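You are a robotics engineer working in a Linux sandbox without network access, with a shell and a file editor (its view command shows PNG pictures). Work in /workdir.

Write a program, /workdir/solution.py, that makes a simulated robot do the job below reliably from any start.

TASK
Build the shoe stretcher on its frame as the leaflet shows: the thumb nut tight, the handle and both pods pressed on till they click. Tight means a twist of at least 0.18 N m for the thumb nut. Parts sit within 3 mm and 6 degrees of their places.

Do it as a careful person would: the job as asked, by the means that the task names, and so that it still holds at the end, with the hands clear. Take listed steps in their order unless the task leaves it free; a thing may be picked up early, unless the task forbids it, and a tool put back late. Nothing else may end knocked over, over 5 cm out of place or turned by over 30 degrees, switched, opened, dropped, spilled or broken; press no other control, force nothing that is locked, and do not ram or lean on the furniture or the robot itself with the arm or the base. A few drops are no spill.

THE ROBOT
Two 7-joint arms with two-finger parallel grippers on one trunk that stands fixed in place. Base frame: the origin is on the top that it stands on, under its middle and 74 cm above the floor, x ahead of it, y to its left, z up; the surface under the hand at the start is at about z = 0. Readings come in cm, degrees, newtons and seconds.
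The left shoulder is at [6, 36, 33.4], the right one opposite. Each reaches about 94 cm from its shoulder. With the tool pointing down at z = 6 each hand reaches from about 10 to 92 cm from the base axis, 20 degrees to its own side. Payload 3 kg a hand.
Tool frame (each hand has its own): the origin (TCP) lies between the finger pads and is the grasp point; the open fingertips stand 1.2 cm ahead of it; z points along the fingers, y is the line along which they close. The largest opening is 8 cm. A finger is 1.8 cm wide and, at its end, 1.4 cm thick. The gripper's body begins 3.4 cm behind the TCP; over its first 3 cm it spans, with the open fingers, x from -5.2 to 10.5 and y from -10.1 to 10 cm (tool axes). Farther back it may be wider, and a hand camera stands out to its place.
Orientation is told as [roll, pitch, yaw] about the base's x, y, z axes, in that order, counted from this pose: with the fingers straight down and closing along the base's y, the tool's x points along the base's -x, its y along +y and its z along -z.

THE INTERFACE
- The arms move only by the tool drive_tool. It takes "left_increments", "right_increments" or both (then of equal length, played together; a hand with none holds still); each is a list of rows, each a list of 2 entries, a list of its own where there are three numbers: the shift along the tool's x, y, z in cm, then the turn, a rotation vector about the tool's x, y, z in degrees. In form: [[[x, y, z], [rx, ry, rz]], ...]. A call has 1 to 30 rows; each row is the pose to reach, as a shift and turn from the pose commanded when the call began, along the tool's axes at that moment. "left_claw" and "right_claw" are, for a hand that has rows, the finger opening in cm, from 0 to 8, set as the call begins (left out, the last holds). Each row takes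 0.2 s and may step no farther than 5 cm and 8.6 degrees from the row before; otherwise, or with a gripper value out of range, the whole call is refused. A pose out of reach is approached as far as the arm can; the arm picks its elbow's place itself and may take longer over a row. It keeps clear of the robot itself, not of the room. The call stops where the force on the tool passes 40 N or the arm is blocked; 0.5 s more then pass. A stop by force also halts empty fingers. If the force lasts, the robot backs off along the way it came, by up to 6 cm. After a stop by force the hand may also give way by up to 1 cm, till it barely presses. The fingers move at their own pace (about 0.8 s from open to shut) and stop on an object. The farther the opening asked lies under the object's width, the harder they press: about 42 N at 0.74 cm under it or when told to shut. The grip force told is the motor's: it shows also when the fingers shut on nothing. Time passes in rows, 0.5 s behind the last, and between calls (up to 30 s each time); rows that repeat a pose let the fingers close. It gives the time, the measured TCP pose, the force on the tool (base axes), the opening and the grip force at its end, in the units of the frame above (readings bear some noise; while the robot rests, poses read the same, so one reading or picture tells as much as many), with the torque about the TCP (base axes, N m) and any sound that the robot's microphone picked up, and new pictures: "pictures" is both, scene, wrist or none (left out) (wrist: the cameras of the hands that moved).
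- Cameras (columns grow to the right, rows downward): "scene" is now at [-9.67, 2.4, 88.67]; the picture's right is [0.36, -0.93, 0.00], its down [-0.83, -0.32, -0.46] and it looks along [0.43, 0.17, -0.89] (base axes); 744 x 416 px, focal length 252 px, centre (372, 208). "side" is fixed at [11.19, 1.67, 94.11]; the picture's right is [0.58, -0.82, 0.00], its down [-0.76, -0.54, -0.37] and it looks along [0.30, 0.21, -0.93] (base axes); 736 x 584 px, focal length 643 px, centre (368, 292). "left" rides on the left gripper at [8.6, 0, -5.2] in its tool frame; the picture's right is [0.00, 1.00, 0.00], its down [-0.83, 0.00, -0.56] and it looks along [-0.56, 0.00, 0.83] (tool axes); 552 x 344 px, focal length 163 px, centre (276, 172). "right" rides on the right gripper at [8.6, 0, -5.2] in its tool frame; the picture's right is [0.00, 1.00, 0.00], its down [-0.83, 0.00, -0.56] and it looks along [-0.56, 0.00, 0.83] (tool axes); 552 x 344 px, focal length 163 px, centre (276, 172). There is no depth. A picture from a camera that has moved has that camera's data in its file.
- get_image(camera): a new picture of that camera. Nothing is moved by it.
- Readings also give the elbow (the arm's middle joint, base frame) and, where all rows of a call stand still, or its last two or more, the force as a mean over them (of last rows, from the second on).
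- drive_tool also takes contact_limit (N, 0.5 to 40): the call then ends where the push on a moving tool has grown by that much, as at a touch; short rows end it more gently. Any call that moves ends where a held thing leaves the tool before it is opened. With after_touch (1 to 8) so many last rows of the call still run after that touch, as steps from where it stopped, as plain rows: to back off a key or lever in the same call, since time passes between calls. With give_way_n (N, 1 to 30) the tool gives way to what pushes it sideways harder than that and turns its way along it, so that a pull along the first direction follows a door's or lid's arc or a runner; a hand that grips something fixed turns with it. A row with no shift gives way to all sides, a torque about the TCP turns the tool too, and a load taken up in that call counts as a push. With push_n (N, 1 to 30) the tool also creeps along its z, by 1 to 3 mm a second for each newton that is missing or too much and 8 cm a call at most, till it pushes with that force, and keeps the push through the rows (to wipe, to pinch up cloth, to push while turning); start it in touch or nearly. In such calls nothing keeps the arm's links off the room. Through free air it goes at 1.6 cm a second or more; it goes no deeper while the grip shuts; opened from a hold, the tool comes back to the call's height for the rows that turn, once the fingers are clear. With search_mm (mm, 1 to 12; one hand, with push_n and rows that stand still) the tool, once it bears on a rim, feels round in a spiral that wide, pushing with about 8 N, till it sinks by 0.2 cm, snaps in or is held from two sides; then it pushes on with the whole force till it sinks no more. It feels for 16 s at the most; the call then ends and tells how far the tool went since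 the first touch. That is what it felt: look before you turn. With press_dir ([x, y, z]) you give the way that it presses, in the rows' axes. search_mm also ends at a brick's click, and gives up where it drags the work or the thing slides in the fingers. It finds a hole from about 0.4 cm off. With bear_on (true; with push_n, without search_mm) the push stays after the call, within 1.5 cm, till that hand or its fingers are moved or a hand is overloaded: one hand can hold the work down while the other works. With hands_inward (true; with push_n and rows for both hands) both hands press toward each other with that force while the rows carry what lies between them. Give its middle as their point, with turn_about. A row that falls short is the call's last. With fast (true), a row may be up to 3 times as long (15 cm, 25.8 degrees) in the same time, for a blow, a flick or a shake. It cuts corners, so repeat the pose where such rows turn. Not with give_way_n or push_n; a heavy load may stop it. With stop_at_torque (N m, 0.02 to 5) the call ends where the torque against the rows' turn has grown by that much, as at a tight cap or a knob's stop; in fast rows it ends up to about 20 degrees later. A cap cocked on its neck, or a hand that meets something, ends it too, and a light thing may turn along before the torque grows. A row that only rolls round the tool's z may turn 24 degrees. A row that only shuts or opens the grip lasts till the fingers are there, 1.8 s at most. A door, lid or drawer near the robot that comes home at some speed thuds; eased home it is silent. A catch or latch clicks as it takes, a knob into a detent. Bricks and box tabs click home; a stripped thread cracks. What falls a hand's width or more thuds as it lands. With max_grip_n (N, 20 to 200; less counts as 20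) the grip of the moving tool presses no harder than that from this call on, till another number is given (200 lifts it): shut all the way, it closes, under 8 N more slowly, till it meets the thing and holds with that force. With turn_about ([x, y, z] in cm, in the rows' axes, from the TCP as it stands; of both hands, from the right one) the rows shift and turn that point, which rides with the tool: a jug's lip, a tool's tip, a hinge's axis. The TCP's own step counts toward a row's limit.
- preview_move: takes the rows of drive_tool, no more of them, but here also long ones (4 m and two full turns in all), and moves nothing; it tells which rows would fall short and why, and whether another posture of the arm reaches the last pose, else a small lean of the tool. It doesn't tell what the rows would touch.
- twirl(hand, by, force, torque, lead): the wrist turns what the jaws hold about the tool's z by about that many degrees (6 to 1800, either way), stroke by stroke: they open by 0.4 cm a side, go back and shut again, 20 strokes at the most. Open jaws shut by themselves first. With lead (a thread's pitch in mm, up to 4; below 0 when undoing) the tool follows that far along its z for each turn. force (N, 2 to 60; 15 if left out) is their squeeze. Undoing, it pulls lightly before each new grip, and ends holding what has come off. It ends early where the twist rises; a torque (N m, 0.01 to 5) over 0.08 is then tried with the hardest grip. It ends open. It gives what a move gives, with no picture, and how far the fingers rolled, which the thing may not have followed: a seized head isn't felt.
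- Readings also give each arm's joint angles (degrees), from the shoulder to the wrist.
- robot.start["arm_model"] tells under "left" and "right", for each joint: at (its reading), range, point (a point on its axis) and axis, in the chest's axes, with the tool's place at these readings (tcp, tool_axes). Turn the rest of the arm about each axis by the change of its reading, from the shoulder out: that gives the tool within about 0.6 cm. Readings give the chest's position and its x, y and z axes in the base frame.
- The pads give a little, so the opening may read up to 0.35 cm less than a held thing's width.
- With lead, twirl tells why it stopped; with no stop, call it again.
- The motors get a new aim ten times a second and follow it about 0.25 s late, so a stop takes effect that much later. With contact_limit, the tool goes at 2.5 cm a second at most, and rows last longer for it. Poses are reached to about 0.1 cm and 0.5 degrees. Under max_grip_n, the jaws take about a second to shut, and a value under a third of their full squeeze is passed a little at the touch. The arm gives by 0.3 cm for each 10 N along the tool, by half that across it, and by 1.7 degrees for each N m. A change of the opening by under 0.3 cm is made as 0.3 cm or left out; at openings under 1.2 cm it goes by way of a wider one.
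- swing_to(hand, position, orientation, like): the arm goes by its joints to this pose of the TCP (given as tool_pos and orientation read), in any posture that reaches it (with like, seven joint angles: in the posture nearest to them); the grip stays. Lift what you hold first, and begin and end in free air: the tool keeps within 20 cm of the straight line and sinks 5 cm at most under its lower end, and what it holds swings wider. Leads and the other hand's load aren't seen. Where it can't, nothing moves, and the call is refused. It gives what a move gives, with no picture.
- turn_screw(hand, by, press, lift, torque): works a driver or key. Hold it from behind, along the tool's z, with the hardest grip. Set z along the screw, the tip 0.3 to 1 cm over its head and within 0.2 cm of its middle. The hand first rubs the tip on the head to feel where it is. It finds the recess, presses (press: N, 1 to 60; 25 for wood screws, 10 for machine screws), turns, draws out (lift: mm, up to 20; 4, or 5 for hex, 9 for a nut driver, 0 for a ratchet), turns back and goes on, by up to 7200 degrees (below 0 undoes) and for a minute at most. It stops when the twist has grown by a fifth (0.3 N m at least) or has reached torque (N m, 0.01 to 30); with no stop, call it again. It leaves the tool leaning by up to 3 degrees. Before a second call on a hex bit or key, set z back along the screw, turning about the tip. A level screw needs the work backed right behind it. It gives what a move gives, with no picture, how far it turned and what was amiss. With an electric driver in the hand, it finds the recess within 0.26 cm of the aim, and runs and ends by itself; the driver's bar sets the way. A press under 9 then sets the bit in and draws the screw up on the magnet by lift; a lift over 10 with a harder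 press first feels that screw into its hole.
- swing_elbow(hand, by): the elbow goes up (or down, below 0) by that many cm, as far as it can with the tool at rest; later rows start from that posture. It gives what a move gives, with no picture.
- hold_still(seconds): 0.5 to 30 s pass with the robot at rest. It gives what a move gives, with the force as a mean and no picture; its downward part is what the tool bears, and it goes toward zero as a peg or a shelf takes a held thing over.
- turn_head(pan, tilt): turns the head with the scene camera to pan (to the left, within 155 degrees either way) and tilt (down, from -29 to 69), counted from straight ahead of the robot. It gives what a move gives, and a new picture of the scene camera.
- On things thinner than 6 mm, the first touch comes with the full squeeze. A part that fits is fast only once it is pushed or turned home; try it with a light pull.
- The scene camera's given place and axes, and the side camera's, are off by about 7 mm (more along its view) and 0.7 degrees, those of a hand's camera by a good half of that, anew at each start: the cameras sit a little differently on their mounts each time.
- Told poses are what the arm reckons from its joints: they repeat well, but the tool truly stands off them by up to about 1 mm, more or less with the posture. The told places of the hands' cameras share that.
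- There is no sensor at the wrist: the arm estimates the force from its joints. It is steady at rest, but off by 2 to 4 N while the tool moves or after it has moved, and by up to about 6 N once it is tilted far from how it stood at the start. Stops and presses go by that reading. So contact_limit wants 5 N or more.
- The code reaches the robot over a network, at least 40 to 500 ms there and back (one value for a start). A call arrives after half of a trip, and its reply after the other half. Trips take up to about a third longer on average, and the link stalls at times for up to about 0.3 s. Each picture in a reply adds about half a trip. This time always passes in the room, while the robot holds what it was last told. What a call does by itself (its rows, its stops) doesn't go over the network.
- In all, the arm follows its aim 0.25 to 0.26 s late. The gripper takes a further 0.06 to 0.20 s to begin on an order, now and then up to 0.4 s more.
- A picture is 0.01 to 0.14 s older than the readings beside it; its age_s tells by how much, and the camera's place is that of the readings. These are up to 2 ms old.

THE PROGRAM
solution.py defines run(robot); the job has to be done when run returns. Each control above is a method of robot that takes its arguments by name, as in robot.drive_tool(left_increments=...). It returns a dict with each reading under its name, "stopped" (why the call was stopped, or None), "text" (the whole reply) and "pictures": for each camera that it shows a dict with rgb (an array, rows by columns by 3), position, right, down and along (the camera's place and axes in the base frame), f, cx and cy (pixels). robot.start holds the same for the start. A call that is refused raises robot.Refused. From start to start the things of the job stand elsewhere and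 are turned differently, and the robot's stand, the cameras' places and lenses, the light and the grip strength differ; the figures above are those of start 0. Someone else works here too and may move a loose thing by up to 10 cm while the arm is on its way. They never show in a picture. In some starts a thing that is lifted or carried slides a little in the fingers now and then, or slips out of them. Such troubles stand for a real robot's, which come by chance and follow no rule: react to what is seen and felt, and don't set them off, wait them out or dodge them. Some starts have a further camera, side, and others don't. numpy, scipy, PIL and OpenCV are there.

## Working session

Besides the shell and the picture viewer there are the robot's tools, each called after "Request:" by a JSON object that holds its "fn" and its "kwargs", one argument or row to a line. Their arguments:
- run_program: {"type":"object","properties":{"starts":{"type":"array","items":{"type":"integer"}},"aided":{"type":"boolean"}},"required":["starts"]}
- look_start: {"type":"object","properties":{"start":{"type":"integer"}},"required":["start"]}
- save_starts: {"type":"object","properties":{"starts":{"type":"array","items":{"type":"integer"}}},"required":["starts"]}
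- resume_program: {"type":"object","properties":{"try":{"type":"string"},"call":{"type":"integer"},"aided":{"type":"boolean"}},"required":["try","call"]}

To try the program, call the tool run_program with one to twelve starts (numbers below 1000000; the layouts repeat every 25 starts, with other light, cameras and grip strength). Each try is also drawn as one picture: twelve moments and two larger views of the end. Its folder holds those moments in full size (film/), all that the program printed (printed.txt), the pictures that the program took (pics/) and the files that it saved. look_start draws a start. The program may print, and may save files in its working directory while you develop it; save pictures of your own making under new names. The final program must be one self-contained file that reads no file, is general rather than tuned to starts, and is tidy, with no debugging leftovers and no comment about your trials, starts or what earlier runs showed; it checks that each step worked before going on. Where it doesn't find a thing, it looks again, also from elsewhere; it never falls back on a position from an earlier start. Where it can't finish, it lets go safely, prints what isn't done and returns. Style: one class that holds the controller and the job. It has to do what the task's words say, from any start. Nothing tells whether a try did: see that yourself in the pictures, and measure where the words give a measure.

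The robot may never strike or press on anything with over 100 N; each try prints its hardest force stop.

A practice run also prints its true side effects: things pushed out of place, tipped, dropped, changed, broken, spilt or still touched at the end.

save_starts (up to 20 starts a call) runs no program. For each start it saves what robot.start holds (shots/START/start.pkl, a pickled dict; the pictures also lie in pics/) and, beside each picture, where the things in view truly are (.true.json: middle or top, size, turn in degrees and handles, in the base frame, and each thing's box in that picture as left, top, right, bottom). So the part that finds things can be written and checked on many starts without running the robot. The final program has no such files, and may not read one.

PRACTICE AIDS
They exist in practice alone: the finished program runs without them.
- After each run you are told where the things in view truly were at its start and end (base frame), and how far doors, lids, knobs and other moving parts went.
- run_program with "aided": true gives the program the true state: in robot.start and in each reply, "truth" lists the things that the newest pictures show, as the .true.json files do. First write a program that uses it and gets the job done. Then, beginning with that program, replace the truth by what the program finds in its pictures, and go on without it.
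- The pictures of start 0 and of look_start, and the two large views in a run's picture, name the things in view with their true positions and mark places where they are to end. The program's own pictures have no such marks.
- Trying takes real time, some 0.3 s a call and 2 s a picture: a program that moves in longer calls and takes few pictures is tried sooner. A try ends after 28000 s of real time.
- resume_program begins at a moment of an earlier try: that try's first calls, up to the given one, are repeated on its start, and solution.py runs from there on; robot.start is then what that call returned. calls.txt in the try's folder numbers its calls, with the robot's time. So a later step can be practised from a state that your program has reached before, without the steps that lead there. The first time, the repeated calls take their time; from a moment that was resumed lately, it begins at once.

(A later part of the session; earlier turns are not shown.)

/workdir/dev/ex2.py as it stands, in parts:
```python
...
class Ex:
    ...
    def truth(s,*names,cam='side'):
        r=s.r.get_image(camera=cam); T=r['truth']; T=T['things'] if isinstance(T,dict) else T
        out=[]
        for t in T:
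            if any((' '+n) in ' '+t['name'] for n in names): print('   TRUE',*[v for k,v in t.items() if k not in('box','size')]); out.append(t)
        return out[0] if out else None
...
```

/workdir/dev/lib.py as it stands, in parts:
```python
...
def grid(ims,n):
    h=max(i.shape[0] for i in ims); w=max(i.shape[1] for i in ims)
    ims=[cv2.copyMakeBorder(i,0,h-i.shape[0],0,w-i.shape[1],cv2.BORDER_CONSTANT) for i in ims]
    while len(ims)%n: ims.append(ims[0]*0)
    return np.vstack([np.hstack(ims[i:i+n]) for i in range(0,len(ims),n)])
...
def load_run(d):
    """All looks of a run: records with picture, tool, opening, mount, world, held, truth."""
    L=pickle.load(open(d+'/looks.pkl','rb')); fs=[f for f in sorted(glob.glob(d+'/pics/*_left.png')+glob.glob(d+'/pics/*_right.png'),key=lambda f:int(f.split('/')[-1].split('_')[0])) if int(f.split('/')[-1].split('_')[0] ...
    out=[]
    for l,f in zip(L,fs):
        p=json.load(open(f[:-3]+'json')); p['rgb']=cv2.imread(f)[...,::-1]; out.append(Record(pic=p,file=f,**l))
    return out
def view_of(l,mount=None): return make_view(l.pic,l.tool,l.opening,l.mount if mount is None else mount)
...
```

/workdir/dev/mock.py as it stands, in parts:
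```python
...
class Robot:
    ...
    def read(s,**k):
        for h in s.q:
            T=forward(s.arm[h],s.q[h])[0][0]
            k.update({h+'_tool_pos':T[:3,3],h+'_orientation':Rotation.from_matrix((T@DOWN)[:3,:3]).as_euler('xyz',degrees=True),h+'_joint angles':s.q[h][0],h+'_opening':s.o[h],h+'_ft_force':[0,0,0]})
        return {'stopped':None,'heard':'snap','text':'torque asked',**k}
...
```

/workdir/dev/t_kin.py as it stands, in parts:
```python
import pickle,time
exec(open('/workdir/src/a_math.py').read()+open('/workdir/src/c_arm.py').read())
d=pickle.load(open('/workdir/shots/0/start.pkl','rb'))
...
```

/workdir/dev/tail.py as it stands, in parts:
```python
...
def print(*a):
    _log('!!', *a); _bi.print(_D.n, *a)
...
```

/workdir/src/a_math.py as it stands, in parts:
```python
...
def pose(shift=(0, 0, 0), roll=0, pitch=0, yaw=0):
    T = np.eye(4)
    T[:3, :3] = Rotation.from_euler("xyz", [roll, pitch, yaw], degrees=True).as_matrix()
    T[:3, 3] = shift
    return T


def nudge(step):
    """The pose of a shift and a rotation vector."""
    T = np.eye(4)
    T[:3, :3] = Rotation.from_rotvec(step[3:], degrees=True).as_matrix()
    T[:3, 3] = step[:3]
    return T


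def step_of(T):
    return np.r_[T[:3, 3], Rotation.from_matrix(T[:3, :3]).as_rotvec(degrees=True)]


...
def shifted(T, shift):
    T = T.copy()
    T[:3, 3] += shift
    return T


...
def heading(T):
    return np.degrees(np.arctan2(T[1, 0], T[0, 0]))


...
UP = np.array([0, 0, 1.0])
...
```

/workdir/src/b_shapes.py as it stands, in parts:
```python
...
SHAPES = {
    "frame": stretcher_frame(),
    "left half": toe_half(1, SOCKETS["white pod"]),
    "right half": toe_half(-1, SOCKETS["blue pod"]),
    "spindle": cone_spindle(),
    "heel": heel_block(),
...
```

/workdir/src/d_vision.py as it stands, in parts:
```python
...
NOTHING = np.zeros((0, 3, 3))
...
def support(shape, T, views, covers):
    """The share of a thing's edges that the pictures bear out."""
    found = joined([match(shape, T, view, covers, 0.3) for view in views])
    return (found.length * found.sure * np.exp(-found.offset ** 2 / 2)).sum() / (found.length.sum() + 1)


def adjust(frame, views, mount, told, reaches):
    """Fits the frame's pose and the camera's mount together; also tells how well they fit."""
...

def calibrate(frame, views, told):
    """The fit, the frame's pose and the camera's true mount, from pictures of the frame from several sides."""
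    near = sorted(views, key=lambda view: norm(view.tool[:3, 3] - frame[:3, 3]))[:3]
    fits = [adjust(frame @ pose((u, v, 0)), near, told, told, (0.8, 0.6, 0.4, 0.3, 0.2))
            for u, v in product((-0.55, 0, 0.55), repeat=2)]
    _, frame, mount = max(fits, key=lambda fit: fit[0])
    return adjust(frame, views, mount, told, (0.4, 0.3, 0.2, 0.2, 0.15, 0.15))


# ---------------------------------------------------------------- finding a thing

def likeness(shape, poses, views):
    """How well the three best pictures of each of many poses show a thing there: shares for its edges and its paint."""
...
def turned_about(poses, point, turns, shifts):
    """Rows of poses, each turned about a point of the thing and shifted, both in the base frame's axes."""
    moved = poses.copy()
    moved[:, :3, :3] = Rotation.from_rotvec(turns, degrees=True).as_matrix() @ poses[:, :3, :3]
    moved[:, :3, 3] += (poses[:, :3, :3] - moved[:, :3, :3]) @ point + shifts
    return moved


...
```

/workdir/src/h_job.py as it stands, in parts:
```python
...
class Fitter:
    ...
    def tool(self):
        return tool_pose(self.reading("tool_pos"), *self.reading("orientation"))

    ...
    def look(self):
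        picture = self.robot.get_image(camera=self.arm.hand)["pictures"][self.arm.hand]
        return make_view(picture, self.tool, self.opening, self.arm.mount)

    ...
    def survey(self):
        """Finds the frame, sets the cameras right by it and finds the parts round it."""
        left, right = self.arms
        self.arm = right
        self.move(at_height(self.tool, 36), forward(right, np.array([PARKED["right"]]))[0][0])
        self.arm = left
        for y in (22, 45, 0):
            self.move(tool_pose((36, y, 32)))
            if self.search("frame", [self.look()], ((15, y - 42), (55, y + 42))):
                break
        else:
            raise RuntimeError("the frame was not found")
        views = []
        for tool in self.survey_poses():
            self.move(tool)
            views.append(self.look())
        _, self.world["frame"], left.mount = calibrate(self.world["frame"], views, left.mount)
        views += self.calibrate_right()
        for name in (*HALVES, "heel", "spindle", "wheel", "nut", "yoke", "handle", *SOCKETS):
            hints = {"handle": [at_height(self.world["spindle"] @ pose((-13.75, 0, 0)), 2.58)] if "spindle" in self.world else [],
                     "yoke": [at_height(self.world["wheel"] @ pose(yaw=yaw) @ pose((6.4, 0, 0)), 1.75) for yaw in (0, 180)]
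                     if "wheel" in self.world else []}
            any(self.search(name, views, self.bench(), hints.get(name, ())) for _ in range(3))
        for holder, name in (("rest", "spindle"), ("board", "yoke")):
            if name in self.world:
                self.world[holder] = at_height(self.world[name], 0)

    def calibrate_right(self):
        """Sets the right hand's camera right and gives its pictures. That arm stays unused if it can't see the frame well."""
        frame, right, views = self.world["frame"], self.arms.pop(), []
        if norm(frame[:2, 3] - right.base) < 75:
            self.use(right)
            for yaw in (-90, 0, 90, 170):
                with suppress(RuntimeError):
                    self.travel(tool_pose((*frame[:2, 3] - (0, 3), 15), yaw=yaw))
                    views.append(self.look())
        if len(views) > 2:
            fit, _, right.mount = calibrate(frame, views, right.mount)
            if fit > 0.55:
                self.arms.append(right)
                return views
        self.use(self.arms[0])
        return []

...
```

```bash
cd /workdir; grep -E "SEE|PLAN|!!" runs/031_start67/log.txt | awk '$1<=300' | cut -c1-190 | sed 's/  */ /g' | head -90
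```

```text
 3 6 SEE frame 1.98 [36.08 8.85 3.45] hd -91 up [-0. -0. 1.] 1 TRUE@3 [36.5, 9.8, 4.0] -90.0 0
 37 78 SEE left half 2.13 [49.58 -4.7 2.21] hd -105 up [0. 0. 1.] 13 TRUE@37 [49.6, -4.6, 2.2] -104.0 0
 37 78 SEE right half 2.00 [25.66 1.71 2.18] hd -97 up [-0. -0. 1.] 13 TRUE@37 [25.7, 1.6, 2.2] -97.0 0
 37 78 SEE heel 1.82 [39.06 33.66 2.2 ] hd 128 up [ 0. -0. 1.] 13 TRUE@37 [39.1, 33.7, 2.2] 124.0 0
 37 78 SEE spindle 1.49 [27.14 23.17 0.76] hd -81 up [ 0.04 -0. 1. ] 13 TRUE@37 [27.0, 22.1, 2.6] 99.0 90
 37 78 SEE spindle 1.45 [26.82 22.31 2.66] hd -84 up [ 0. -0. 1.] 13 TRUE@37 [27.0, 22.1, 2.6] 99.0 90
 37 78 SEE spindle 1.49 [26.79 22.31 2.66] hd -83 up [ 0. -0. 1.] 13 TRUE@37 [27.0, 22.1, 2.6] 99.0 90
 37 78 SEE wheel 2.14 [49.38 27.45 3.41] hd -86 up [0. 0. 1.] 13 TRUE@37 [49.3, 27.6, 3.4] 93.0 90
 37 78 SEE nut 2.07 [54.3 42.89 0.76] hd -38 up [1. 0.01 0.03] 13 TRUE@37 [54.0, 43.0, 0.7] 42.0 0
 37 78 SEE yoke 2.09 [49.73 21.31 1.74] hd -88 up [-0. -0. 1.] 13 TRUE@37 [49.6, 21.2, 1.8] -87.0 0
 37 78 SEE handle 1.95 [24.58 35.54 2.58] hd -81 up [-0. 0. 1.] 13 TRUE@37 [24.8, 35.6, 2.6] 99.0 92
 37 78 SEE white pod 1.61 [35. -1.07 1.08] hd 70 up [ 0.96 -0.1 0.24] 13 TRUE@37 [41.4, 26.9, 0.8] 137.0 90
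 37 78 SEE white pod 1.54 [41.35 27.24 1.24] hd -163 up [0.97 0.02 0.24] 13 TRUE@37 [41.4, 26.9, 0.8] 137.0 90
 37 78 SEE white pod 1.61 [35.02 -1.03 1.09] hd 59 up [ 0.98 -0.02 0.2 ] 13 TRUE@37 [41.4, 26.9, 0.8] 137.0 90
 37 78 SEE blue pod 1.97 [31.44 9.28 0.81] hd -61 up [-0. -0. 1.] 13 TRUE@37 [31.4, 9.3, 0.8] 120.0 90
 37 78 PLAN heel left mount c1.6 take [38.37 34.54 3.2 ] 0,0,128 put [36.52 15.84 4.6 ] 0,0,-90 w7.5 n31 0.3s
 37 78 PLAN heel None 0.3s
 37 78 PLAN nut left right c19.1 take [54.3 42.89 1.56] 0,50,156 put [38.67 37.14 1.59] 0,-25,-150 w3.8 n62 4.5s
 37 78 PLAN nut None 5.3s
 65 155 SEE white pod 1.59 [41.28 27.3 1.14] hd -171 up [0.97 0.08 0.23] 9 TRUE@65 [41.4, 26.9, 0.8] 137.0 90
 65 155 SEE white pod 1.58 [41.29 27.3 1.11] hd -177 up [0.97 0.06 0.22] 9 TRUE@65 [41.4, 26.9, 0.8] 137.0 90
 65 155 SEE white pod 1.57 [41.41 27.39 1.41] hd -137 up [ 0.88 -0.27 0.4 ] 9 TRUE@65 [41.4, 26.9, 0.8] 137.0 90
 65 155 SEE white pod 1.56 [41.32 27.31 1.37] hd -131 up [0.92 0.14 0.36] 9 TRUE@65 [41.4, 26.9, 0.8] 137.0 90
 65 155 !! Trying again: the white pod was not found.
 87 201 SEE white pod 1.58 [41.31 27.31 1.12] hd 177 up [0.98 0.08 0.15] 9 TRUE@87 [41.4, 26.9, 0.8] 137.0 90
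 87 201 SEE white pod 1.60 [41.3 27.31 1.13] hd 174 up [0.98 0.1 0.18] 9 TRUE@87 [41.4, 26.9, 0.8] 137.0 90
 87 201 SEE white pod 1.60 [49.59 20.15 2.17] hd 8 up [-0.66 -0.25 0.71] 9 TRUE@87 [41.4, 26.9, 0.8] 137.0 90
 87 201 SEE white pod 1.61 [41.41 27.43 1.37] hd -139 up [ 0.88 -0.22 0.41] 9 TRUE@87 [41.4, 26.9, 0.8] 137.0 90
 87 201 !! Trying again: the white pod was not found.
109 248 SEE white pod 1.60 [41.27 27.21 0.98] hd -150 up [0.94 0. 0.34] 9 TRUE@109 [41.4, 26.9, 0.8] 137.0 90
109 248 SEE white pod 1.62 [41.35 27.28 1.37] hd -133 up [0.97 0.15 0.21] 9 TRUE@109 [41.4, 26.9, 0.8] 137.0 90
109 248 SEE white pod 1.66 [41.42 27.37 1.38] hd -140 up [ 0.87 -0.24 0.43] 9 TRUE@109 [41.4, 26.9, 0.8] 137.0 90
109 248 SEE white pod 1.64 [41.42 27.37 1.38] hd -140 up [ 0.87 -0.23 0.44] 9 TRUE@109 [41.4, 26.9, 0.8] 137.0 90
109 248 !! Trying again: the white pod was not found.
131 295 SEE white pod 1.58 [41.31 27.3 1.3 ] hd -136 up [ 0.99 0.12 -0.01] 9 TRUE@131 [41.4, 26.9, 0.8] 137.0 90
131 295 SEE white pod 1.56 [41.26 27.2 0.96] hd -152 up [ 0.95 -0.01 0.33] 9 TRUE@131 [41.4, 26.9, 0.8] 137.0 90
131 295 SEE white pod 1.63 [49.04 20.18 2.76] hd 160 up [ 0.79 -0.49 -0.37] 9 TRUE@131 [41.4, 26.9, 0.8] 137.0 90
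131 295 SEE white pod 1.64 [49.45 20.18 2.29] hd 6 up [-0.66 -0.04 0.75] 9 TRUE@131 [41.4, 26.9, 0.8] 137.0 90
131 295 !! Trying again: the white pod was not found.
131 295 PLAN blue pod right stage c18.1 take [31.36 9.42 1.58] 0,-15,-1 put [20.33 11.89 1.57] 0,-15,-60 w3.1 n54 9.4s
131 295 PLAN blue pod None 14.2s
131 295 PLAN left half right stage c11.1 take [48.77 -7.39 1.99] 0,45,-105 put [21.14 17.47 1.98] 0,45,-80 w5.3 n27 2.8s
139 340 SEE left half 2.36 [49.68 -4.59 2.2 ] hd -105 up [-0. 0. 1.] 1 TRUE@139 [49.6, -4.6, 2.2] -104.0 0
139 340 SEE left half 2.36 [49.68 -4.59 2.2 ] hd -105 up [-0. 0. 1.] 1 TRUE@139 [49.6, -4.6, 2.2] -104.0 0
150 357 PLAN left half right mount c0.1 take [21.01 19.07 2. ] 0,0,-80 put [38.84 2.14 6.3 ] 0,0,-90 w5.5 n21 0.6s
157 373 SEE left half 2.22 [20.67 20.29 2.19] hd -80 up [ 0. -0. 1.] 1 TRUE@157 [20.7, 20.2, 2.2] -79.0 0
157 373 SEE left half 2.22 [20.67 20.29 2.19] hd -80 up [ 0. -0. 1.] 1 TRUE@157 [20.7, 20.2, 2.2] -79.0 0
175 398 PLAN right half left mount c1.1 take [25.46 0.52 1.98] 0,0,-97 put [34.13 2.19 6.3 ] 0,0,-90 w5.5 n16 0.2s
184 418 SEE right half 1.58 [25.7 1.77 2.22] hd -98 up [-0.01 -0. 1. ] 1 TRUE@184 [25.7, 1.6, 2.2] -97.0 0
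184 418 SEE right half 1.59 [25.7 1.77 2.22] hd -98 up [-0.01 -0. 1. ] 1 TRUE@184 [25.7, 1.6, 2.2] -97.0 0
231 489 SEE spindle 1.61 [26.78 22.26 2.67] hd -82 up [0. 0. 1.] 9 TRUE@231 [27.0, 22.1, 2.6] 78.0 90
231 489 SEE spindle 1.65 [26.67 22.25 2.66] hd -82 up [-0.01 -0. 1. ] 9 TRUE@231 [27.0, 22.1, 2.6] 78.0 90
231 489 SEE spindle 1.65 [26.85 22.18 2.98] hd -81 up [-0.02 -0.12 0.99] 9 TRUE@231 [27.0, 22.1, 2.6] 78.0 90
231 489 SEE spindle 1.68 [26.66 22.24 2.65] hd -82 up [-0.01 -0. 1. ] 9 TRUE@231 [27.0, 22.1, 2.6] 78.0 90
231 489 !! Trying again: the spindle was not found.
253 532 SEE spindle 1.64 [26.7 22.21 2.66] hd -82 up [-0.01 -0. 1. ] 9 TRUE@253 [27.0, 22.1, 2.6] 78.0 90
253 532 SEE spindle 1.64 [26.7 22.21 2.66] hd -82 up [-0.01 0. 1. ] 9 TRUE@253 [27.0, 22.1, 2.6] 78.0 90
253 532 SEE spindle 1.64 [26.7 22.21 2.66] hd -82 up [-0.01 -0. 1. ] 9 TRUE@253 [27.0, 22.1, 2.6] 78.0 90
253 532 SEE spindle 1.47 [26.85 22.52 2.65] hd -81 up [0. 0. 1.] 9 TRUE@253 [27.0, 22.1, 2.6] 78.0 90
253 532 !! Trying again: the spindle was not found.
275 574 SEE spindle 1.68 [26.77 22.27 2.67] hd -82 up [-0. -0. 1.] 9 TRUE@275 [27.0, 22.1, 2.6] 78.0 90
275 574 SEE spindle 1.71 [26.76 22.3 2.66] hd -82 up [-0.01 -0. 1. ] 9 TRUE@275 [27.0, 22.1, 2.6] 78.0 90
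275 574 PLAN spindle right mount c0.1 take [26.84 21.75 3.28] 0,0,-82 put [36.58 15.77 4.42] 0,0,-90 w2.5 n17 1.1s
284 599 SEE spindle 1.64 [26.91 22.07 2.65] hd -80 up [-0. -0. 1.] 1 TRUE@284 [27.0, 22.1, 2.6] 78.0 90
284 599 SEE spindle 1.71 [26.98 22.09 2.65] hd -81 up [-0. -0. 1.] 1 TRUE@284 [27.0, 22.1, 2.6] 78.0 90
```

```bash
cd /workdir; cat dev/v_look.py dev/v_raw.py dev/v_at.py dev/v_true.py dev/t_fall.py; sed -n 1,60p src/b_shapes.py | cut -c1-170
```

```text
"""v_look.py run n1,n2,.. [scale]: pictures of looks with the believed world drawn in."""
exec(open('/workdir/dev/lib.py').read())
def draw(l,k=3,world=None,win=None):
    v=view_of(l); world=world or l.world
    im=cv2.resize(np.clip(v.image[...,::-1]*max(1,115/v.image[:280].mean()),0,255).astype(np.uint8),None,fx=k,fy=k,interpolation=cv2.INTER_CUBIC)
    for n,T in world.items():
        if norm(T[:3,3]-v.camera[:3,3])>30: continue
        m=match(SHAPES[n],T,v,covers_of(world,n,carry(T,SHAPES[n].centre)),.3)
        for p,w,o in zip(m.pixels,m.sure,m.offset): cv2.circle(im,tuple(np.round(((p+.5)*k-.5)*8).astype(int)),8,(0,255,0) if w>.4 and abs(o)<1 else (255,0,255),-1,cv2.LINE_AA,3)
    x0,y0,x1,y1=win or (150,40,400,290)
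    return np.ascontiguousarray(im[y0*k:y1*k,x0*k:x1*k])
if __name__=='__main__':
    L=load_run('/workdir/runs/'+sys.argv[1]); ns=eval('[%s]'%sys.argv[2]); k=int(sys.argv[3]) if len(sys.argv)>3 else 3
    win=eval(sys.argv[4]) if len(sys.argv)>4 else None
    ims=[]
    for n in ns:
        i=[i for i,l in enumerate(L) if l.n==n][0]; l=L[i]; w=dict(l.world)
        if l.held:
            _,T=held_seen(l.held['name'],l.tool@l.held['pose'],w,view_of(l)); w[l.held['name']]=T
        ims.append(draw(l,k,w,win))
    cv2.imwrite('/workdir/pics/look.png',grid(ims,min(len(ims),2 if k>2 else 3)))
"""v_raw.py name run:n ...: crops of a part without overlay."""
exec(open('/workdir/dev/lib.py').read())
ims=[]; name=sys.argv[1]
for a in sys.argv[2:]:
    r,n=a.split(':'); l=[l for l in load_run('/workdir/runs/'+r) if l.n==int(n)][0]; v=view_of(l)
    T=l.tool@l.held['pose'] if l.held and l.held['name']==name else l.world[name]
    uv=project(v,carry(T,SHAPES[name].hull)); lo=np.maximum(uv.min(0).astype(int)-10,0); hi=uv.max(0).astype(int)+10
    im=v.image[lo[1]:hi[1],lo[0]:hi[0],::-1]; k=560/max(im.shape[:2])
    im=cv2.resize(im,None,fx=k,fy=k,interpolation=cv2.INTER_CUBIC); im=im+1.0*(im-cv2.GaussianBlur(im,(0,0),12))
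    ims.append(np.clip(im*120/im.mean(),0,255).astype(np.uint8))
cv2.imwrite('/workdir/pics/look.png',grid(ims,4))
"""v_at.py name run:n ...: raw crops round the true centre of a part."""
exec(open('/workdir/dev/lib.py').read())
ims=[]; name=sys.argv[1]; C={}
for a in sys.argv[2:]:
    r,n=a.split(':'); C.setdefault(r,load_run('/workdir/runs/'+r)); l=[l for l in C[r] if l.n==int(n)][0]; v=view_of(l)
    c=np.array(l.truth[name]['centre']); u=project(v,c); rad=1.25*SHAPES[name].radius*v.f/norm(c-v.camera[:3,3])+3
    im=cv2.getRectSubPix(v.image[...,::-1].copy(),(int(2*rad),)*2,tuple(map(float,u))); im=cv2.resize(im,(300,300),interpolation=cv2.INTER_CUBIC)
    ims.append(np.clip(im*120/im.mean(),0,255).astype(np.uint8)[::-1,::-1])
cv2.imwrite('/workdir/pics/look.png',grid(ims,5))
"""v_true.py run n1,n2..: held part with the nominal grip pose drawn (top) and raw (bottom)."""
exec(open('/workdir/dev/lib.py').read())
L=load_run('/workdir/runs/'+sys.argv[1]); a=[];b=[]
for n in eval('[%s]'%sys.argv[2]):
    i=[i for i,l in enumerate(L) if l.n==n][0]; l=L[i]; h=l.held or L[i+1].held; v=view_of(l); nm=h['name']
    T=l.tool@inv(h['grip'].tool); T=shifted(T,np.array(l.truth[nm]['centre'])-carry(T,SHAPES[nm].centre)) if nm in l.truth else T
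    a.append(crop(v,[(nm,T)],330,pad=10)); 
    uv=match(SHAPES[nm],T,v,NOTHING,.3).pixels; lo=np.maximum(uv.min(0).astype(int)-10,0); hi=uv.max(0).astype(int)+10
    im=v.image[lo[1]:hi[1],lo[0]:hi[0],::-1]; k=330/max(im.shape[:2]); b.append(cv2.resize(np.clip(im*max(1,110/im.mean()),0,255).astype(np.uint8),None,fx=k,fy=k,interpolation=cv2.INTER_CUBIC)[::-1,::-1])
cv2.imwrite('/workdir/pics/look.png',grid(a+b,len(a)))
"""t_fall.py run name n1,n2,.. : the search of find() on those looks."""
exec(open('/workdir/dev/lib.py').read())
L=load_run('/workdir/runs/'+sys.argv[1]); name=sys.argv[2]; a,b=eval(sys.argv[3]); L=[l for l in L if a<=l.n<=b][:4]; V=[view_of(l) for l in L]
W=dict(L[0].world); c=carry(W.pop(name),SHAPES[name].centre); tr=[l.truth[name] for l in L if name in l.truth][0]; print(tr['centre'],tr.get('tilt'),[l.n for l in L])
for seed in range(3):
  rng=np.random.default_rng(seed); o=''
  for k in range(2,len(V)+1):
    t=time.time(); loose=int(k>2)
    C=[T for g in stance_groups(name,True,loose) for T in guesses(SHAPES[name],g,V[:k],(c-13,c+13),loose,rng)]
    s,T=sighting(name,C,V[:k],W); o+='| %.2f %s up %s %.0fs '%(s,carry(T,SHAPES[name].centre).round(1),T[2,:3].round(1),time.time()-t)
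  print(o)


# ---------------------------------------------------------------- meshes

def lathe(profile, at=(0, 0, 0), sides=16):
    """Rings round z from pairs of radius and height."""
    angle = np.arange(sides) * 2 * np.pi / sides
    return np.array([np.c_[r * np.cos(angle), r * np.sin(angle), np.full(sides, z)] for r, z in profile]) + at


def along_x(rings):
    return rings[..., [2, 0, 1]]


def prism(outline, low, high):
    return np.array([np.c_[outline, np.full(len(outline), z)] for z in (low, high)], float)


def box(x0, x1, y0, y1, z0, z1):
    return prism([(x0, y0), (x1, y0), (x1, y1), (x0, y1)], z0, z1)


def mirrored(xs, ys):
    return np.r_[np.c_[xs, ys], np.c_[xs, np.negative(ys)][::-1]]


def rim(x, y, z, radius, slope=(0, 0)):
    """The mouth of a hole that opens upward."""
    ring = lathe([(radius, 0)])[0]
    ring[:, 2] = ring[:, :2] @ slope
    return ring + (x, y, z)


def faces(rings):
    """Triangles of a closed stack of rings, and its edges, each with its ends and the normals on both sides."""
    ends = [np.broadcast_to(ring.mean(0), ring.shape)[None] for ring in (rings[0], rings[-1])]
    grid = np.concatenate([ends[0], rings, ends[1]])
    turn = np.roll(grid, -1, 1)
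    area = np.cross(turn[1:] - grid[:-1], grid[1:] - turn[:-1])
    out = 1 if (area * grid[1:]).sum() > 0 else -1
    normal = out * unit(area)
    triangles = [np.stack(corners[::out], 2).reshape(-1, 3, 3)
                 for corners in ((grid[:-1], turn[:-1], turn[1:]), (grid[:-1], turn[1:], grid[1:]))]
    edges = [np.stack(edge, 2).reshape(-1, 4, 3)
             for edge in ((grid[1:-1], turn[1:-1], normal[:-1], normal[1:]),
                          (grid[1:-2], grid[2:-1], normal[1:-1], np.roll(normal, 1, 1)[1:-1]))]
    return np.concatenate(triangles), np.concatenate(edges)


def edge_samples(edges, is_rim, spacing):
    """Points along edges, with the planes on both sides and how squarely both must face an eye to show a crease."""
    length = norm(edges[:, 1] - edges[:, 0], axis=1)
    count = np.ceil(length / spacing - 1e-3).astype(int)
    share = np.concatenate([(np.arange(n) + 0.5) / n for n in count if n])[:, None]
    start, end, left, right = np.repeat(edges, count, 0).transpose(1, 0, 2)
    point, is_rim = start + share * (end - start), np.repeat(is_rim, count)
    planes = [np.float32(np.c_[normal, -(normal * point).sum(1)].T) for normal in (left, right)]
    return Record(point=point, tangent=unit(end - start), length=np.repeat(length / np.maximum(count, 1), count),
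                  left=planes[0], right=planes[1], is_rim=is_rim,
                  least=np.float32(np.select([is_rim, (left * right).sum(1) < 0.55], [0.3, 0.1], 9)))
```

```bash
cd /workdir; export OMP_NUM_THREADS=1; cat > /tmp/a.py <<'E'
exec(open('/workdir/dev/lib.py').read())
L=load_run('/workdir/runs/031_start67'); print([(l.n,l.hand[0]) for l in L[:16]])
ims=[cv2.imread(L[i].file) for i in (2,3,8,9,11,12)]
cv2.imwrite('/workdir/pics/look.png',grid(ims,3))
E
python /tmp/a.py
```

```text
[(3, 'l'), (5, 'l'), (7, 'l'), (9, 'l'), (11, 'l'), (13, 'l'), (15, 'l'), (17, 'l'), (19, 'l'), (21, 'l'), (30, 'r'), (33, 'r'), (35, 'r'), (37, 'r'), (43, 'l'), (45, 'l')]
```

View /workdir/pics/look.png

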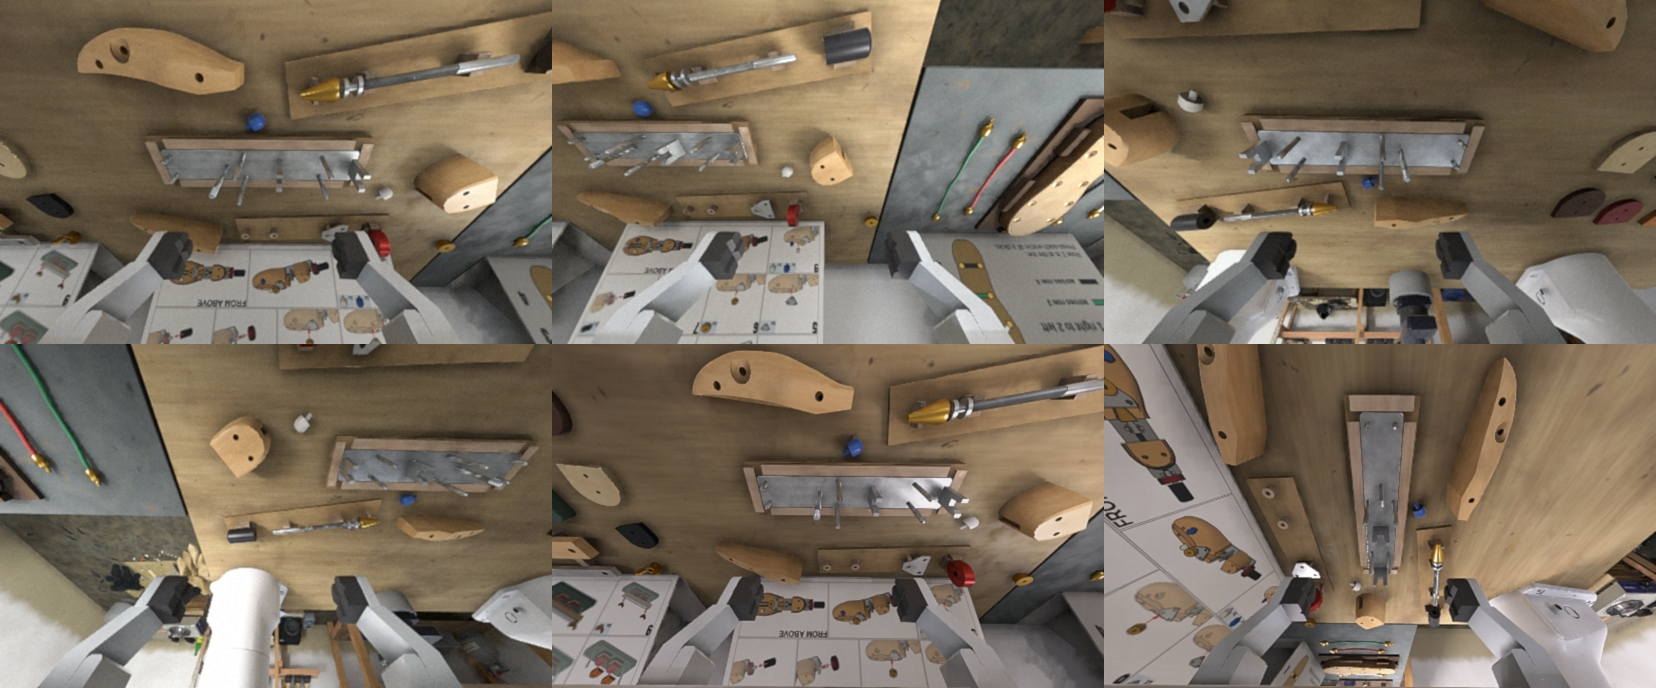

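```bash
cd /workdir; export OMP_NUM_THREADS=1; cat > /tmp/a.py <<'E'
exec(open('/workdir/dev/lib.py').read())
import os
for d in sorted(glob.glob('/workdir/runs/031_*')):
    L=load_run(d); told=L[0].mount; l=[l for l in L[10:] if l.hand=='left'][0]; F=L[10].world['frame']
    V=[view_of(x,l.mount) for x in L[1:10]]
    tr=[x.truth['frame'] for x in L[:10] if 'frame' in x.truth][0]
    s=[support(SHAPES['frame'],F,[v],NOTHING) for v in V]
    r=[x for x in L[14:] if x.hand=='right']
    print(d[-2:],'f %.1f'%L[0].pic['f'],'frame',F[:3,3],'%.2f'%heading(F),tr['centre'][:2],'mount',step_of(inv(told)@l.mount),'sup %.2f'%support(SHAPES['frame'],F,V,NOTHING),np.array(s), step_of(inv(L[10].mount)@r[0].mount) if r else '')
E
python /tmp/a.py
```

```text
53 f 162.9 frame [36.51  9.72 -0.  ] -90.04 [36.5, 9.8] mount [-0.05  0.16 -0.01 -0.24 -0.    0.12] sup 0.84 [0.86 0.88 0.82 0.8  0.76 0.87 0.89 0.87 0.77] [ 0.04 -0.1   0.08 -0.   -0.07 -0.05]
56 f 162.9 frame [36.5  29.73  0.  ] -89.98 [36.5, 29.8] mount [-0.21  0.4   0.6  -0.01 -0.2  -0.07] sup 0.74 [0.73 0.76 0.75 0.81 0.68 0.68 0.79 0.72 0.74] [-0.13 -0.18 -0.34  0.09 -0.04 -0.01]
57 f 162.9 frame [36.45 19.76  0.  ] -89.97 [36.5, 19.8] mount [ 0.13 -0.22 -0.44  0.14 -0.45  0.32] sup 0.71 [0.77 0.7  0.57 0.67 0.55 0.67 0.81 0.82 0.7 ] [-0.43  0.06 -0.4  -0.16 -0.19 -0.06]
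59 f 162.9 frame [36.45  9.73  0.  ] -90.11 [36.5, 9.8] mount [-0.28 -0.13 -0.37  0.05  0.36 -0.19] sup 0.80 [0.86 0.77 0.77 0.84 0.73 0.69 0.88 0.8  0.74] [ 0.08  0.13 -0.06 -0.05 -0.28 -0.19]
63 f 162.9 frame [36.46  9.73  0.  ] -89.93 [36.5, 9.8] mount [ 0.29 -0.02  0.4   0.19  0.02 -0.52] sup 0.75 [0.79 0.77 0.7  0.67 0.73 0.83 0.79 0.75 0.69] [ 0.04 -0.43  0.02  0.04  0.19  0.12]
64 f 162.9 frame [36.48 14.7   0.  ] -90.04 [36.5, 14.8] mount [-0.45  0.35  0.28 -0.1  -0.27 -0.25] sup 0.85 [0.88 0.84 0.87 0.79 0.82 0.84 0.86 0.87 0.8 ] [ 0.3  -0.26 -0.14  0.05  0.03 -0.04]
66 f 162.9 frame [36.49 19.7  -0.  ] -90.05 [36.5, 19.8] mount [ 0.32  0.03 -0.95  0.21  0.05  0.35] sup 0.78 [0.84 0.8  0.78 0.8  0.68 0.71 0.86 0.79 0.69] [-0.08  0.26  0.67 -0.06 -0.06 -0.03]
67 f 162.9 frame [36.5   9.71  0.  ] -90.20 [36.5, 9.8] mount [ 1.02 -0.14  0.56 -0.03 -0.75 -0.18] sup 0.57 [0.81 0.68 0.46 0.45 0.47 0.58 0.32 0.59 0.7 ] [ 0.02 -0.62  0.41  0.09 -0.29 -0.19]
68 f 162.9 frame [36.52  9.73  0.  ] -89.97 [36.5, 9.8] mount [-0.14 -0.42  0.29 -0.16 -0.02 -0.1 ] sup 0.76 [0.83 0.73 0.77 0.76 0.73 0.81 0.7  0.83 0.71] [-0.43 -0.3   0.17 -0.22 -0.42 -0.2 ]
70 f 162.9 frame [36.51 29.75  0.  ] -89.90 [36.5, 29.8] mount [-0.05 -0.22 -0.22 -0.19 -0.18 -0.56] sup 0.76 [0.79 0.79 0.77 0.81 0.68 0.66 0.81 0.77 0.69] 
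73 f 162.9 frame [36.49 14.71  0.  ] -90.19 [36.5, 14.8] mount [-0.24  0.02  0.49 -0.17  0.44 -0.23] sup 0.76 [0.82 0.81 0.75 0.75 0.7  0.84 0.78 0.79 0.67] [-0.16  0.19  0.19 -0.16 -0.01  0.02]
74 f 162.9 frame [36.49 39.66  0.  ] -89.99 [36.5, 39.8] mount [-0.65  0.01  0.17 -0.27 -0.1  -0.57] sup 0.78 [0.85 0.77 0.75 0.69 0.69 0.75 0.81 0.86 0.79] 
```

```bash
cd /workdir; export OMP_NUM_THREADS=1; cat > /tmp/a.py <<'E'
exec(open('/workdir/dev/lib.py').read())
import os
for d in ('67','57'):
    L=load_run('/workdir/runs/031_start'+d); told=L[0].mount; F0=L[1].world['frame']; F=L[10].world['frame']
    print('first',F0[:3,3],heading(F0))
    V=[view_of(x,told) for x in L[1:10]]
    rng=np.random.default_rng(0); R=[]
    t=time.time()
    for k in range(14):
        m=told@nudge(np.r_[rng.normal(size=3)*.5,0,0,0])
        s,f,mm=adjust(F,V,m,told,(0.8,0.6,0.4,0.3,0.2,0.15))
        R.append((s,f[:3,3].round(2).tolist(),round(heading(f),2),step_of(inv(told)@mm).round(2).tolist()))
    print(time.time()-t)
    for r in sorted(R)[::-1]: print('%.2f'%r[0],*r[1:])
E
python /tmp/a.py
```

```text
first [36.08  8.85  0.  ] -90.92205378614281
5.799931526184082
0.74 [36.5, 9.73, 0.0] -90.08 [0.93, -0.34, 1.04, -0.46, 0.05, -0.19]
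0.61 [36.52, 9.76, 0.0] -90.21 [1.17, -0.11, 0.73, 0.01, -0.79, -0.28]
0.61 [36.5, 9.73, 0.0] -90.2 [1.13, -0.18, 0.75, -0.08, -0.72, -0.2]
0.59 [36.5, 9.73, 0.0] -90.24 [1.16, -0.17, 0.62, -0.11, -0.93, -0.19]
0.59 [36.5, 9.73, 0.0] -90.27 [1.17, -0.17, 0.57, -0.11, -1.0, -0.21]
0.50 [36.51, 9.72, 0.0] -90.2 [0.73, -0.14, 0.39, -0.14, -0.6, -0.22]
0.50 [36.51, 9.73, 0.0] -90.19 [0.71, -0.15, 0.41, -0.17, -0.56, -0.21]
0.48 [36.58, 9.83, 0.0] -89.87 [0.74, -0.08, 0.35, -0.27, -0.57, -0.46]
0.42 [36.52, 9.47, 0.0] -90.03 [-0.61, -0.22, 0.32, -0.41, 0.33, -0.16]
0.42 [36.51, 9.77, 0.0] -89.88 [-0.59, -0.24, 0.73, -0.3, 0.53, -0.15]
0.41 [36.52, 9.67, 0.0] -90.03 [-0.65, -0.16, 0.15, -0.35, 0.38, -0.16]
0.41 [36.53, 9.67, 0.0] -90.03 [-0.64, -0.16, 0.14, -0.34, 0.36, -0.14]
0.41 [36.53, 9.7, 0.0] -90.06 [-0.63, -0.15, 0.08, -0.33, 0.29, -0.15]
0.38 [36.54, 9.63, -0.0] -90.58 [-0.57, 0.31, -0.62, 0.66, -0.77, 0.09]
first [36.97 19.76 -0.  ] -89.12491625385353
5.4208824634552
0.71 [36.45, 19.76, 0.0] -89.96 [0.13, -0.22, -0.44, 0.14, -0.45, 0.32]
0.71 [36.45, 19.76, 0.0] -89.97 [0.13, -0.22, -0.44, 0.14, -0.45, 0.31]
0.71 [36.45, 19.76, 0.0] -89.96 [0.13, -0.22, -0.44, 0.13, -0.45, 0.31]
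0.71 [36.45, 19.76, 0.0] -89.93 [0.14, -0.23, -0.43, 0.11, -0.47, 0.3]
0.71 [36.45, 19.76, 0.0] -89.96 [0.13, -0.22, -0.44, 0.14, -0.45, 0.31]
0.71 [36.45, 19.76, 0.0] -89.96 [0.13, -0.22, -0.44, 0.13, -0.45, 0.31]
0.71 [36.46, 19.76, 0.0] -89.93 [0.14, -0.23, -0.44, 0.11, -0.46, 0.3]
0.71 [36.46, 19.76, 0.0] -89.93 [0.12, -0.23, -0.43, 0.12, -0.42, 0.32]
0.70 [36.47, 19.77, 0.0] -89.89 [0.08, -0.28, -0.38, 0.03, -0.31, 0.35]
0.59 [36.45, 19.79, 0.0] -89.99 [0.01, -0.23, -0.06, 0.29, 0.1, 0.47]
0.46 [36.41, 19.77, 0.0] -90.12 [0.37, -0.18, 0.22, 0.49, -0.0, 0.5]
0.41 [36.49, 19.79, -0.0] -89.86 [-1.37, -0.04, -0.3, 0.58, 0.26, 0.51]
0.34 [36.41, 19.64, -0.0] -89.11 [-0.02, 0.31, -0.26, -0.09, 0.66, -0.78]
0.30 [36.54, 19.8, -0.0] -90.08 [0.15, 0.52, 0.04, -0.26, -0.12, -0.46]
```

```bash
cd /workdir; export OMP_NUM_THREADS=1; ls runs | sed 's/_start.*//' | uniq -c | tr '\n' ' '; cat > dev/t_cal.py <<'E'
"""t_cal.py glob : calibration from displaced mounts."""
exec(open('/workdir/dev/lib.py').read())
def rough(frame,views,told,rng):
    shape=SHAPES['frame']; steps=np.zeros((1,6))
    for scale,count in ((1,3000),(0.5,1500),(0.3,1000),(0.2,600),(0.12,600)):
        steps=rng.choice(steps,count)+scale*rng.normal(size=(count,6))*(0.6,0.6,0.6,0.6,0.6,0.8)
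        fits=sum(likeness(shape,turned_about(np.tile(frame,(count,1,1)),shape.centre,np.outer(steps[:,2],UP),steps[:,:3]*(1,1,0)-steps[:,3:]@v.camera[:3,:3].T),[v])[0] for v in views)
        steps=steps[np.argsort(-fits)[:int(40*scale)]]
    return [(shifted(frame,s[:3]*(1,1,0))@pose(yaw=s[2]),told@pose(s[3:])) for s in steps]
def cal2(frame,views,told,rng):
    for v in views: v.camera=v.tool@told
    return max((adjust(f,views,m,told,(0.4,0.3,0.2,0.2,0.15,0.15)) for f,m in rough(frame,views,told,rng)),key=lambda f:f[0])
if __name__=='__main__':
  rng=np.random.default_rng(1)
  for d in sorted(glob.glob('/workdir/runs/'+sys.argv[1])):
    L=load_run(d); told=L[0].mount; F0=L[1].world['frame']
    V=[view_of(x,told) for x in L[1:10]]
    t=time.time(); s,F,M=cal2(F0,V,told,rng); o='%s %.2f %s %.1fs |'%(d[-3:],s,step_of(inv(told)@M),time.time()-t)
    for k in range(4):
        e=rng.normal(size=6)*(.6,.6,.8,.4,.4,.4); m=M@nudge(e); f=shifted(F,np.r_[rng.normal(size=2)*.6,0])@pose(yaw=rng.normal()*.8)
        s2,f2,m2=cal2(f,V,m,rng); s1=calibrate(f,V,m)[0]
        o+=' %.1f:%.2f/%.2f'%(norm(e[:3]),s2-s,s1-s)
    print(o,flush=True)
E
python dev/t_cal.py "031*"
```

```text
      1 003       1 004       1 005       1 007       1 008       1 009       1 010       1 011       1 012       1 013       1 014       1 015       1 016       1 017       1 018      12 019       6 020       2 023       6 024       1 025       1 026       6 027       6 028       1 029       1 030      12 031 t53 0.84 [-0.05  0.16 -0.01 -0.24 -0.    0.12] 3.5s | 1.4:-0.00/-0.22 0.4:-0.00/-0.00 0.7:0.00/-0.21 0.9:-0.00/-0.00
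t56 0.74 [-0.21  0.41  0.6  -0.01 -0.21 -0.07] 4.1s | 0.9:-0.00/-0.20 1.0:-0.00/-0.31 1.9:-0.00/-0.22 0.6:-0.00/-0.00
t57 0.71 [ 0.13 -0.22 -0.44  0.13 -0.45  0.32] 4.1s | 1.8:0.00/-0.11 1.3:-0.00/-0.00 1.5:-0.00/-0.36 1.6:-0.00/-0.20
t59 0.80 [-0.28 -0.13 -0.36  0.04  0.35 -0.2 ] 3.2s | 0.5:0.00/0.00 1.2:0.00/-0.22 1.3:0.00/0.00 0.9:0.00/0.00
t63 0.75 [ 0.29 -0.02  0.41  0.2   0.03 -0.51] 3.1s | 0.8:0.00/0.00 0.5:-0.00/-0.00 0.9:0.00/-0.18 2.0:-0.00/-0.35
t64 0.85 [-0.45  0.35  0.28 -0.1  -0.27 -0.25] 2.9s | 1.2:-0.00/-0.22 1.1:-0.00/-0.22 1.4:0.00/-0.28 0.8:0.00/-0.23
t66 0.78 [ 0.32  0.03 -0.95  0.21  0.05  0.35] 2.9s | 1.0:-0.00/-0.00 1.2:-0.00/-0.28 0.9:-0.00/-0.00 0.5:-0.00/-0.00
t67 0.74 [ 0.92 -0.34  1.05 -0.47  0.07 -0.18] 2.9s | 1.4:-0.00/-0.30 0.9:0.00/0.00 1.5:0.00/-0.15 0.6:-0.00/-0.00
t68 0.76 [-0.14 -0.42  0.29 -0.16 -0.02 -0.1 ] 3.0s | 1.7:0.00/-0.29 1.8:0.00/0.00 1.3:-0.00/-0.29 1.9:-0.00/-0.32
t70 0.76 [-0.05 -0.22 -0.22 -0.19 -0.18 -0.56] 3.0s | 1.0:-0.00/-0.25 2.1:0.00/-0.44 0.8:-0.00/-0.00 0.7:0.00/0.00
t73 0.76 [-0.25  0.02  0.49 -0.17  0.44 -0.23] 2.8s | 1.1:0.00/-0.00 1.2:0.00/-0.33 1.3:0.00/-0.00 1.6:0.00/-0.00
t74 0.79 [-0.64  0.01  0.16 -0.29 -0.12 -0.59] 2.9s | 1.1:0.00/0.00 2.1:0.00/-0.36 0.8:-0.00/-0.00 1.8:0.00/-0.40
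```

```bash
cd /workdir; export OMP_NUM_THREADS=1; cp -r src /tmp/src_ctx7; python - <<'E'
import re
p='/workdir/src/d_vision.py'; s=open(p).read()
a=s.index('def calibrate(frame, views, told):'); b=s.index('# ---------------------------------------------------------------- finding a thing')
s=s[:a].rstrip()+'\n\n\n'+s[b:]
s=s.rstrip()+'''


def calibrate(frame, views, told, rng):
    """The fit, the frame's pose and the camera's true mount, from pictures of the frame from several sides.

    The frame's place and heading and the shift of the mount are first searched for together.
    """
    shape, steps = SHAPES["frame"], np.zeros((1, 6))
    for scale in (1, 0.5, 0.3, 0.2, 0.12):
        steps = rng.choice(steps, int(3500 * scale)) + scale * rng.normal(size=(int(3500 * scale), 6)) * (0.6, 0.6, 0.6, 0.6, 0.6, 0.8)
        poses = turned_about(np.tile(frame, (len(steps), 1, 1)), shape.centre, np.outer(steps[:, 2], UP), steps[:, :3] * (1, 1, 0))
        fits = sum(likeness(shape, shifted(poses, -steps[:, 3:] @ view.camera[:3, :3].T), [view])[0] for view in views)
        best = np.argsort(-fits)[:int(40 * scale)]
        steps, poses = steps[best], poses[best]
    fits = [adjust(T, views, told @ pose(step[3:]), told, (0.4, 0.3, 0.2, 0.15)) for T, step in zip(poses, steps)]
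    _, frame, mount = max(fits, key=lambda fit: fit[0])
    return adjust(frame, views, mount, told, (0.2, 0.15, 0.15))
'''
open(p,'w').write(s)
p='/workdir/src/a_math.py'; s=open(p).read()
s=s.replace('''    T = T.copy()
    T[:3, 3] += shift
''','''    T = T.copy()
    T[..., :3, 3] += shift
''')
open(p,'w').write(s)
p='/workdir/src/h_job.py'; s=open(p).read()
s=s.replace('calibrate(self.world["frame"], views, left.mount)','calibrate(self.world["frame"], views, left.mount, self.rng)').replace('calibrate(frame, views, right.mount)','calibrate(frame, views, right.mount, self.rng)')
open(p,'w').write(s)
E
cat > /tmp/a.py <<'E'
exec(open('/workdir/dev/lib.py').read())
rng=np.random.default_rng(1)
for d in sorted(glob.glob('/workdir/runs/031*')):
    L=load_run(d); told=L[0].mount; F0=L[1].world['frame']
    V=[view_of(x,told) for x in L[1:10]]
    s,F,M=calibrate(F0,V,told,rng); o='%s %.2f %s'%(d[-3:],s,step_of(inv(told)@M))
    R=[l for l in L[10:14] if l.hand=='right']
    if len(R)>2:
        t=R[0].mount
        for k in range(3):
            m=t@nudge(rng.normal(size=6)*(.4,.4,.5,.2,.2,.2)*(k>0)); V=[view_of(x,m) for x in R]; s,f,M=calibrate(F,V,m,rng); o+=' | %.2f %s %s'%(s,step_of(inv(t)@M)[:3],(f-F)[:2,3])
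    print(o)
E
python /tmp/a.py
```

```text
t53 0.84 [-0.05  0.16 -0.01 -0.24 -0.    0.12] | 0.82 [ 0.04 -0.1   0.08] [-0.03 -0.03] | 0.82 [ 0.06 -0.08  0.08] [-0.01 -0.03] | 0.82 [ 0.06 -0.12  0.08] [-0.02 -0.03]
t56 0.74 [-0.21  0.4   0.6  -0.01 -0.2  -0.07] | 0.71 [-0.14 -0.18 -0.34] [-0.02 -0.01] | 0.71 [-0.17 -0.19 -0.33] [-0.02 -0.02] | 0.70 [-0.05 -0.19 -0.33] [-0.02 -0.01]
t57 0.71 [ 0.13 -0.22 -0.44  0.14 -0.45  0.32] | 0.82 [-0.42  0.06 -0.4 ] [ 0.1  -0.05] | 0.82 [-0.41  0.11 -0.39] [ 0.1  -0.05] | 0.82 [-0.44 -0.03 -0.41] [ 0.1  -0.05]
t59 0.80 [-0.28 -0.13 -0.36  0.04  0.35 -0.2 ] | 0.70 [ 0.08  0.13 -0.05] [ 0.08 -0.03] | 0.70 [ 0.03  0.09 -0.06] [ 0.06 -0.03] | 0.70 [ 0.06  0.17 -0.05] [ 0.09 -0.04]
t63 0.75 [ 0.29 -0.02  0.4   0.19  0.03 -0.51] | 0.85 [ 0.04 -0.43  0.02] [0.03 0.03] | 0.85 [ 0.09 -0.45  0.02] [0.05 0.03] | 0.85 [ 0.04 -0.42  0.02] [0.04 0.03]
t64 0.85 [-0.45  0.35  0.28 -0.1  -0.27 -0.25] | 0.75 [ 0.3  -0.26 -0.14] [0.06 0.02] | 0.75 [ 0.32 -0.29 -0.14] [0.06 0.03] | 0.75 [ 0.23 -0.28 -0.14] [0.05 0.02]
t66 0.78 [ 0.32  0.03 -0.95  0.21  0.05  0.35] | 0.69 [-0.08  0.26  0.67] [0.   0.04] | 0.70 [-0.1   0.32  0.68] [0.04 0.03] | 0.70 [-0.06  0.28  0.68] [0.03 0.03]
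t67 0.74 [ 0.92 -0.34  1.05 -0.47  0.07 -0.18] | 0.79 [ 0.02 -0.62  0.41] [ 0.02 -0.02] | 0.79 [-0.01 -0.7   0.42] [ 0.01 -0.02] | 0.79 [ 0.02 -0.64  0.41] [ 0.02 -0.02]
t68 0.76 [-0.14 -0.42  0.29 -0.16 -0.02 -0.1 ] | 0.80 [-0.43 -0.3   0.17] [-0.03  0.01] | 0.80 [-0.48 -0.31  0.16] [-0.05  0.01] | 0.80 [-0.44 -0.26  0.17] [-0.04  0.01]
t70 0.76 [-0.05 -0.22 -0.22 -0.19 -0.19 -0.56] | 0.79 [ 0.18  0.24 -0.19] [-0.01 -0.03] | 0.79 [ 0.13  0.27 -0.19] [-0.03 -0.03] | 0.79 [ 0.18  0.15 -0.2 ] [-0.02 -0.03]
t73 0.76 [-0.24  0.02  0.49 -0.17  0.44 -0.23] | 0.79 [-0.16  0.19  0.19] [0.02 0.06] | 0.79 [-0.16  0.21  0.19] [0.01 0.06] | 0.79 [-0.16  0.21  0.19] [0.01 0.06]
t74 0.79 [-0.64  0.01  0.16 -0.3  -0.12 -0.59]
```

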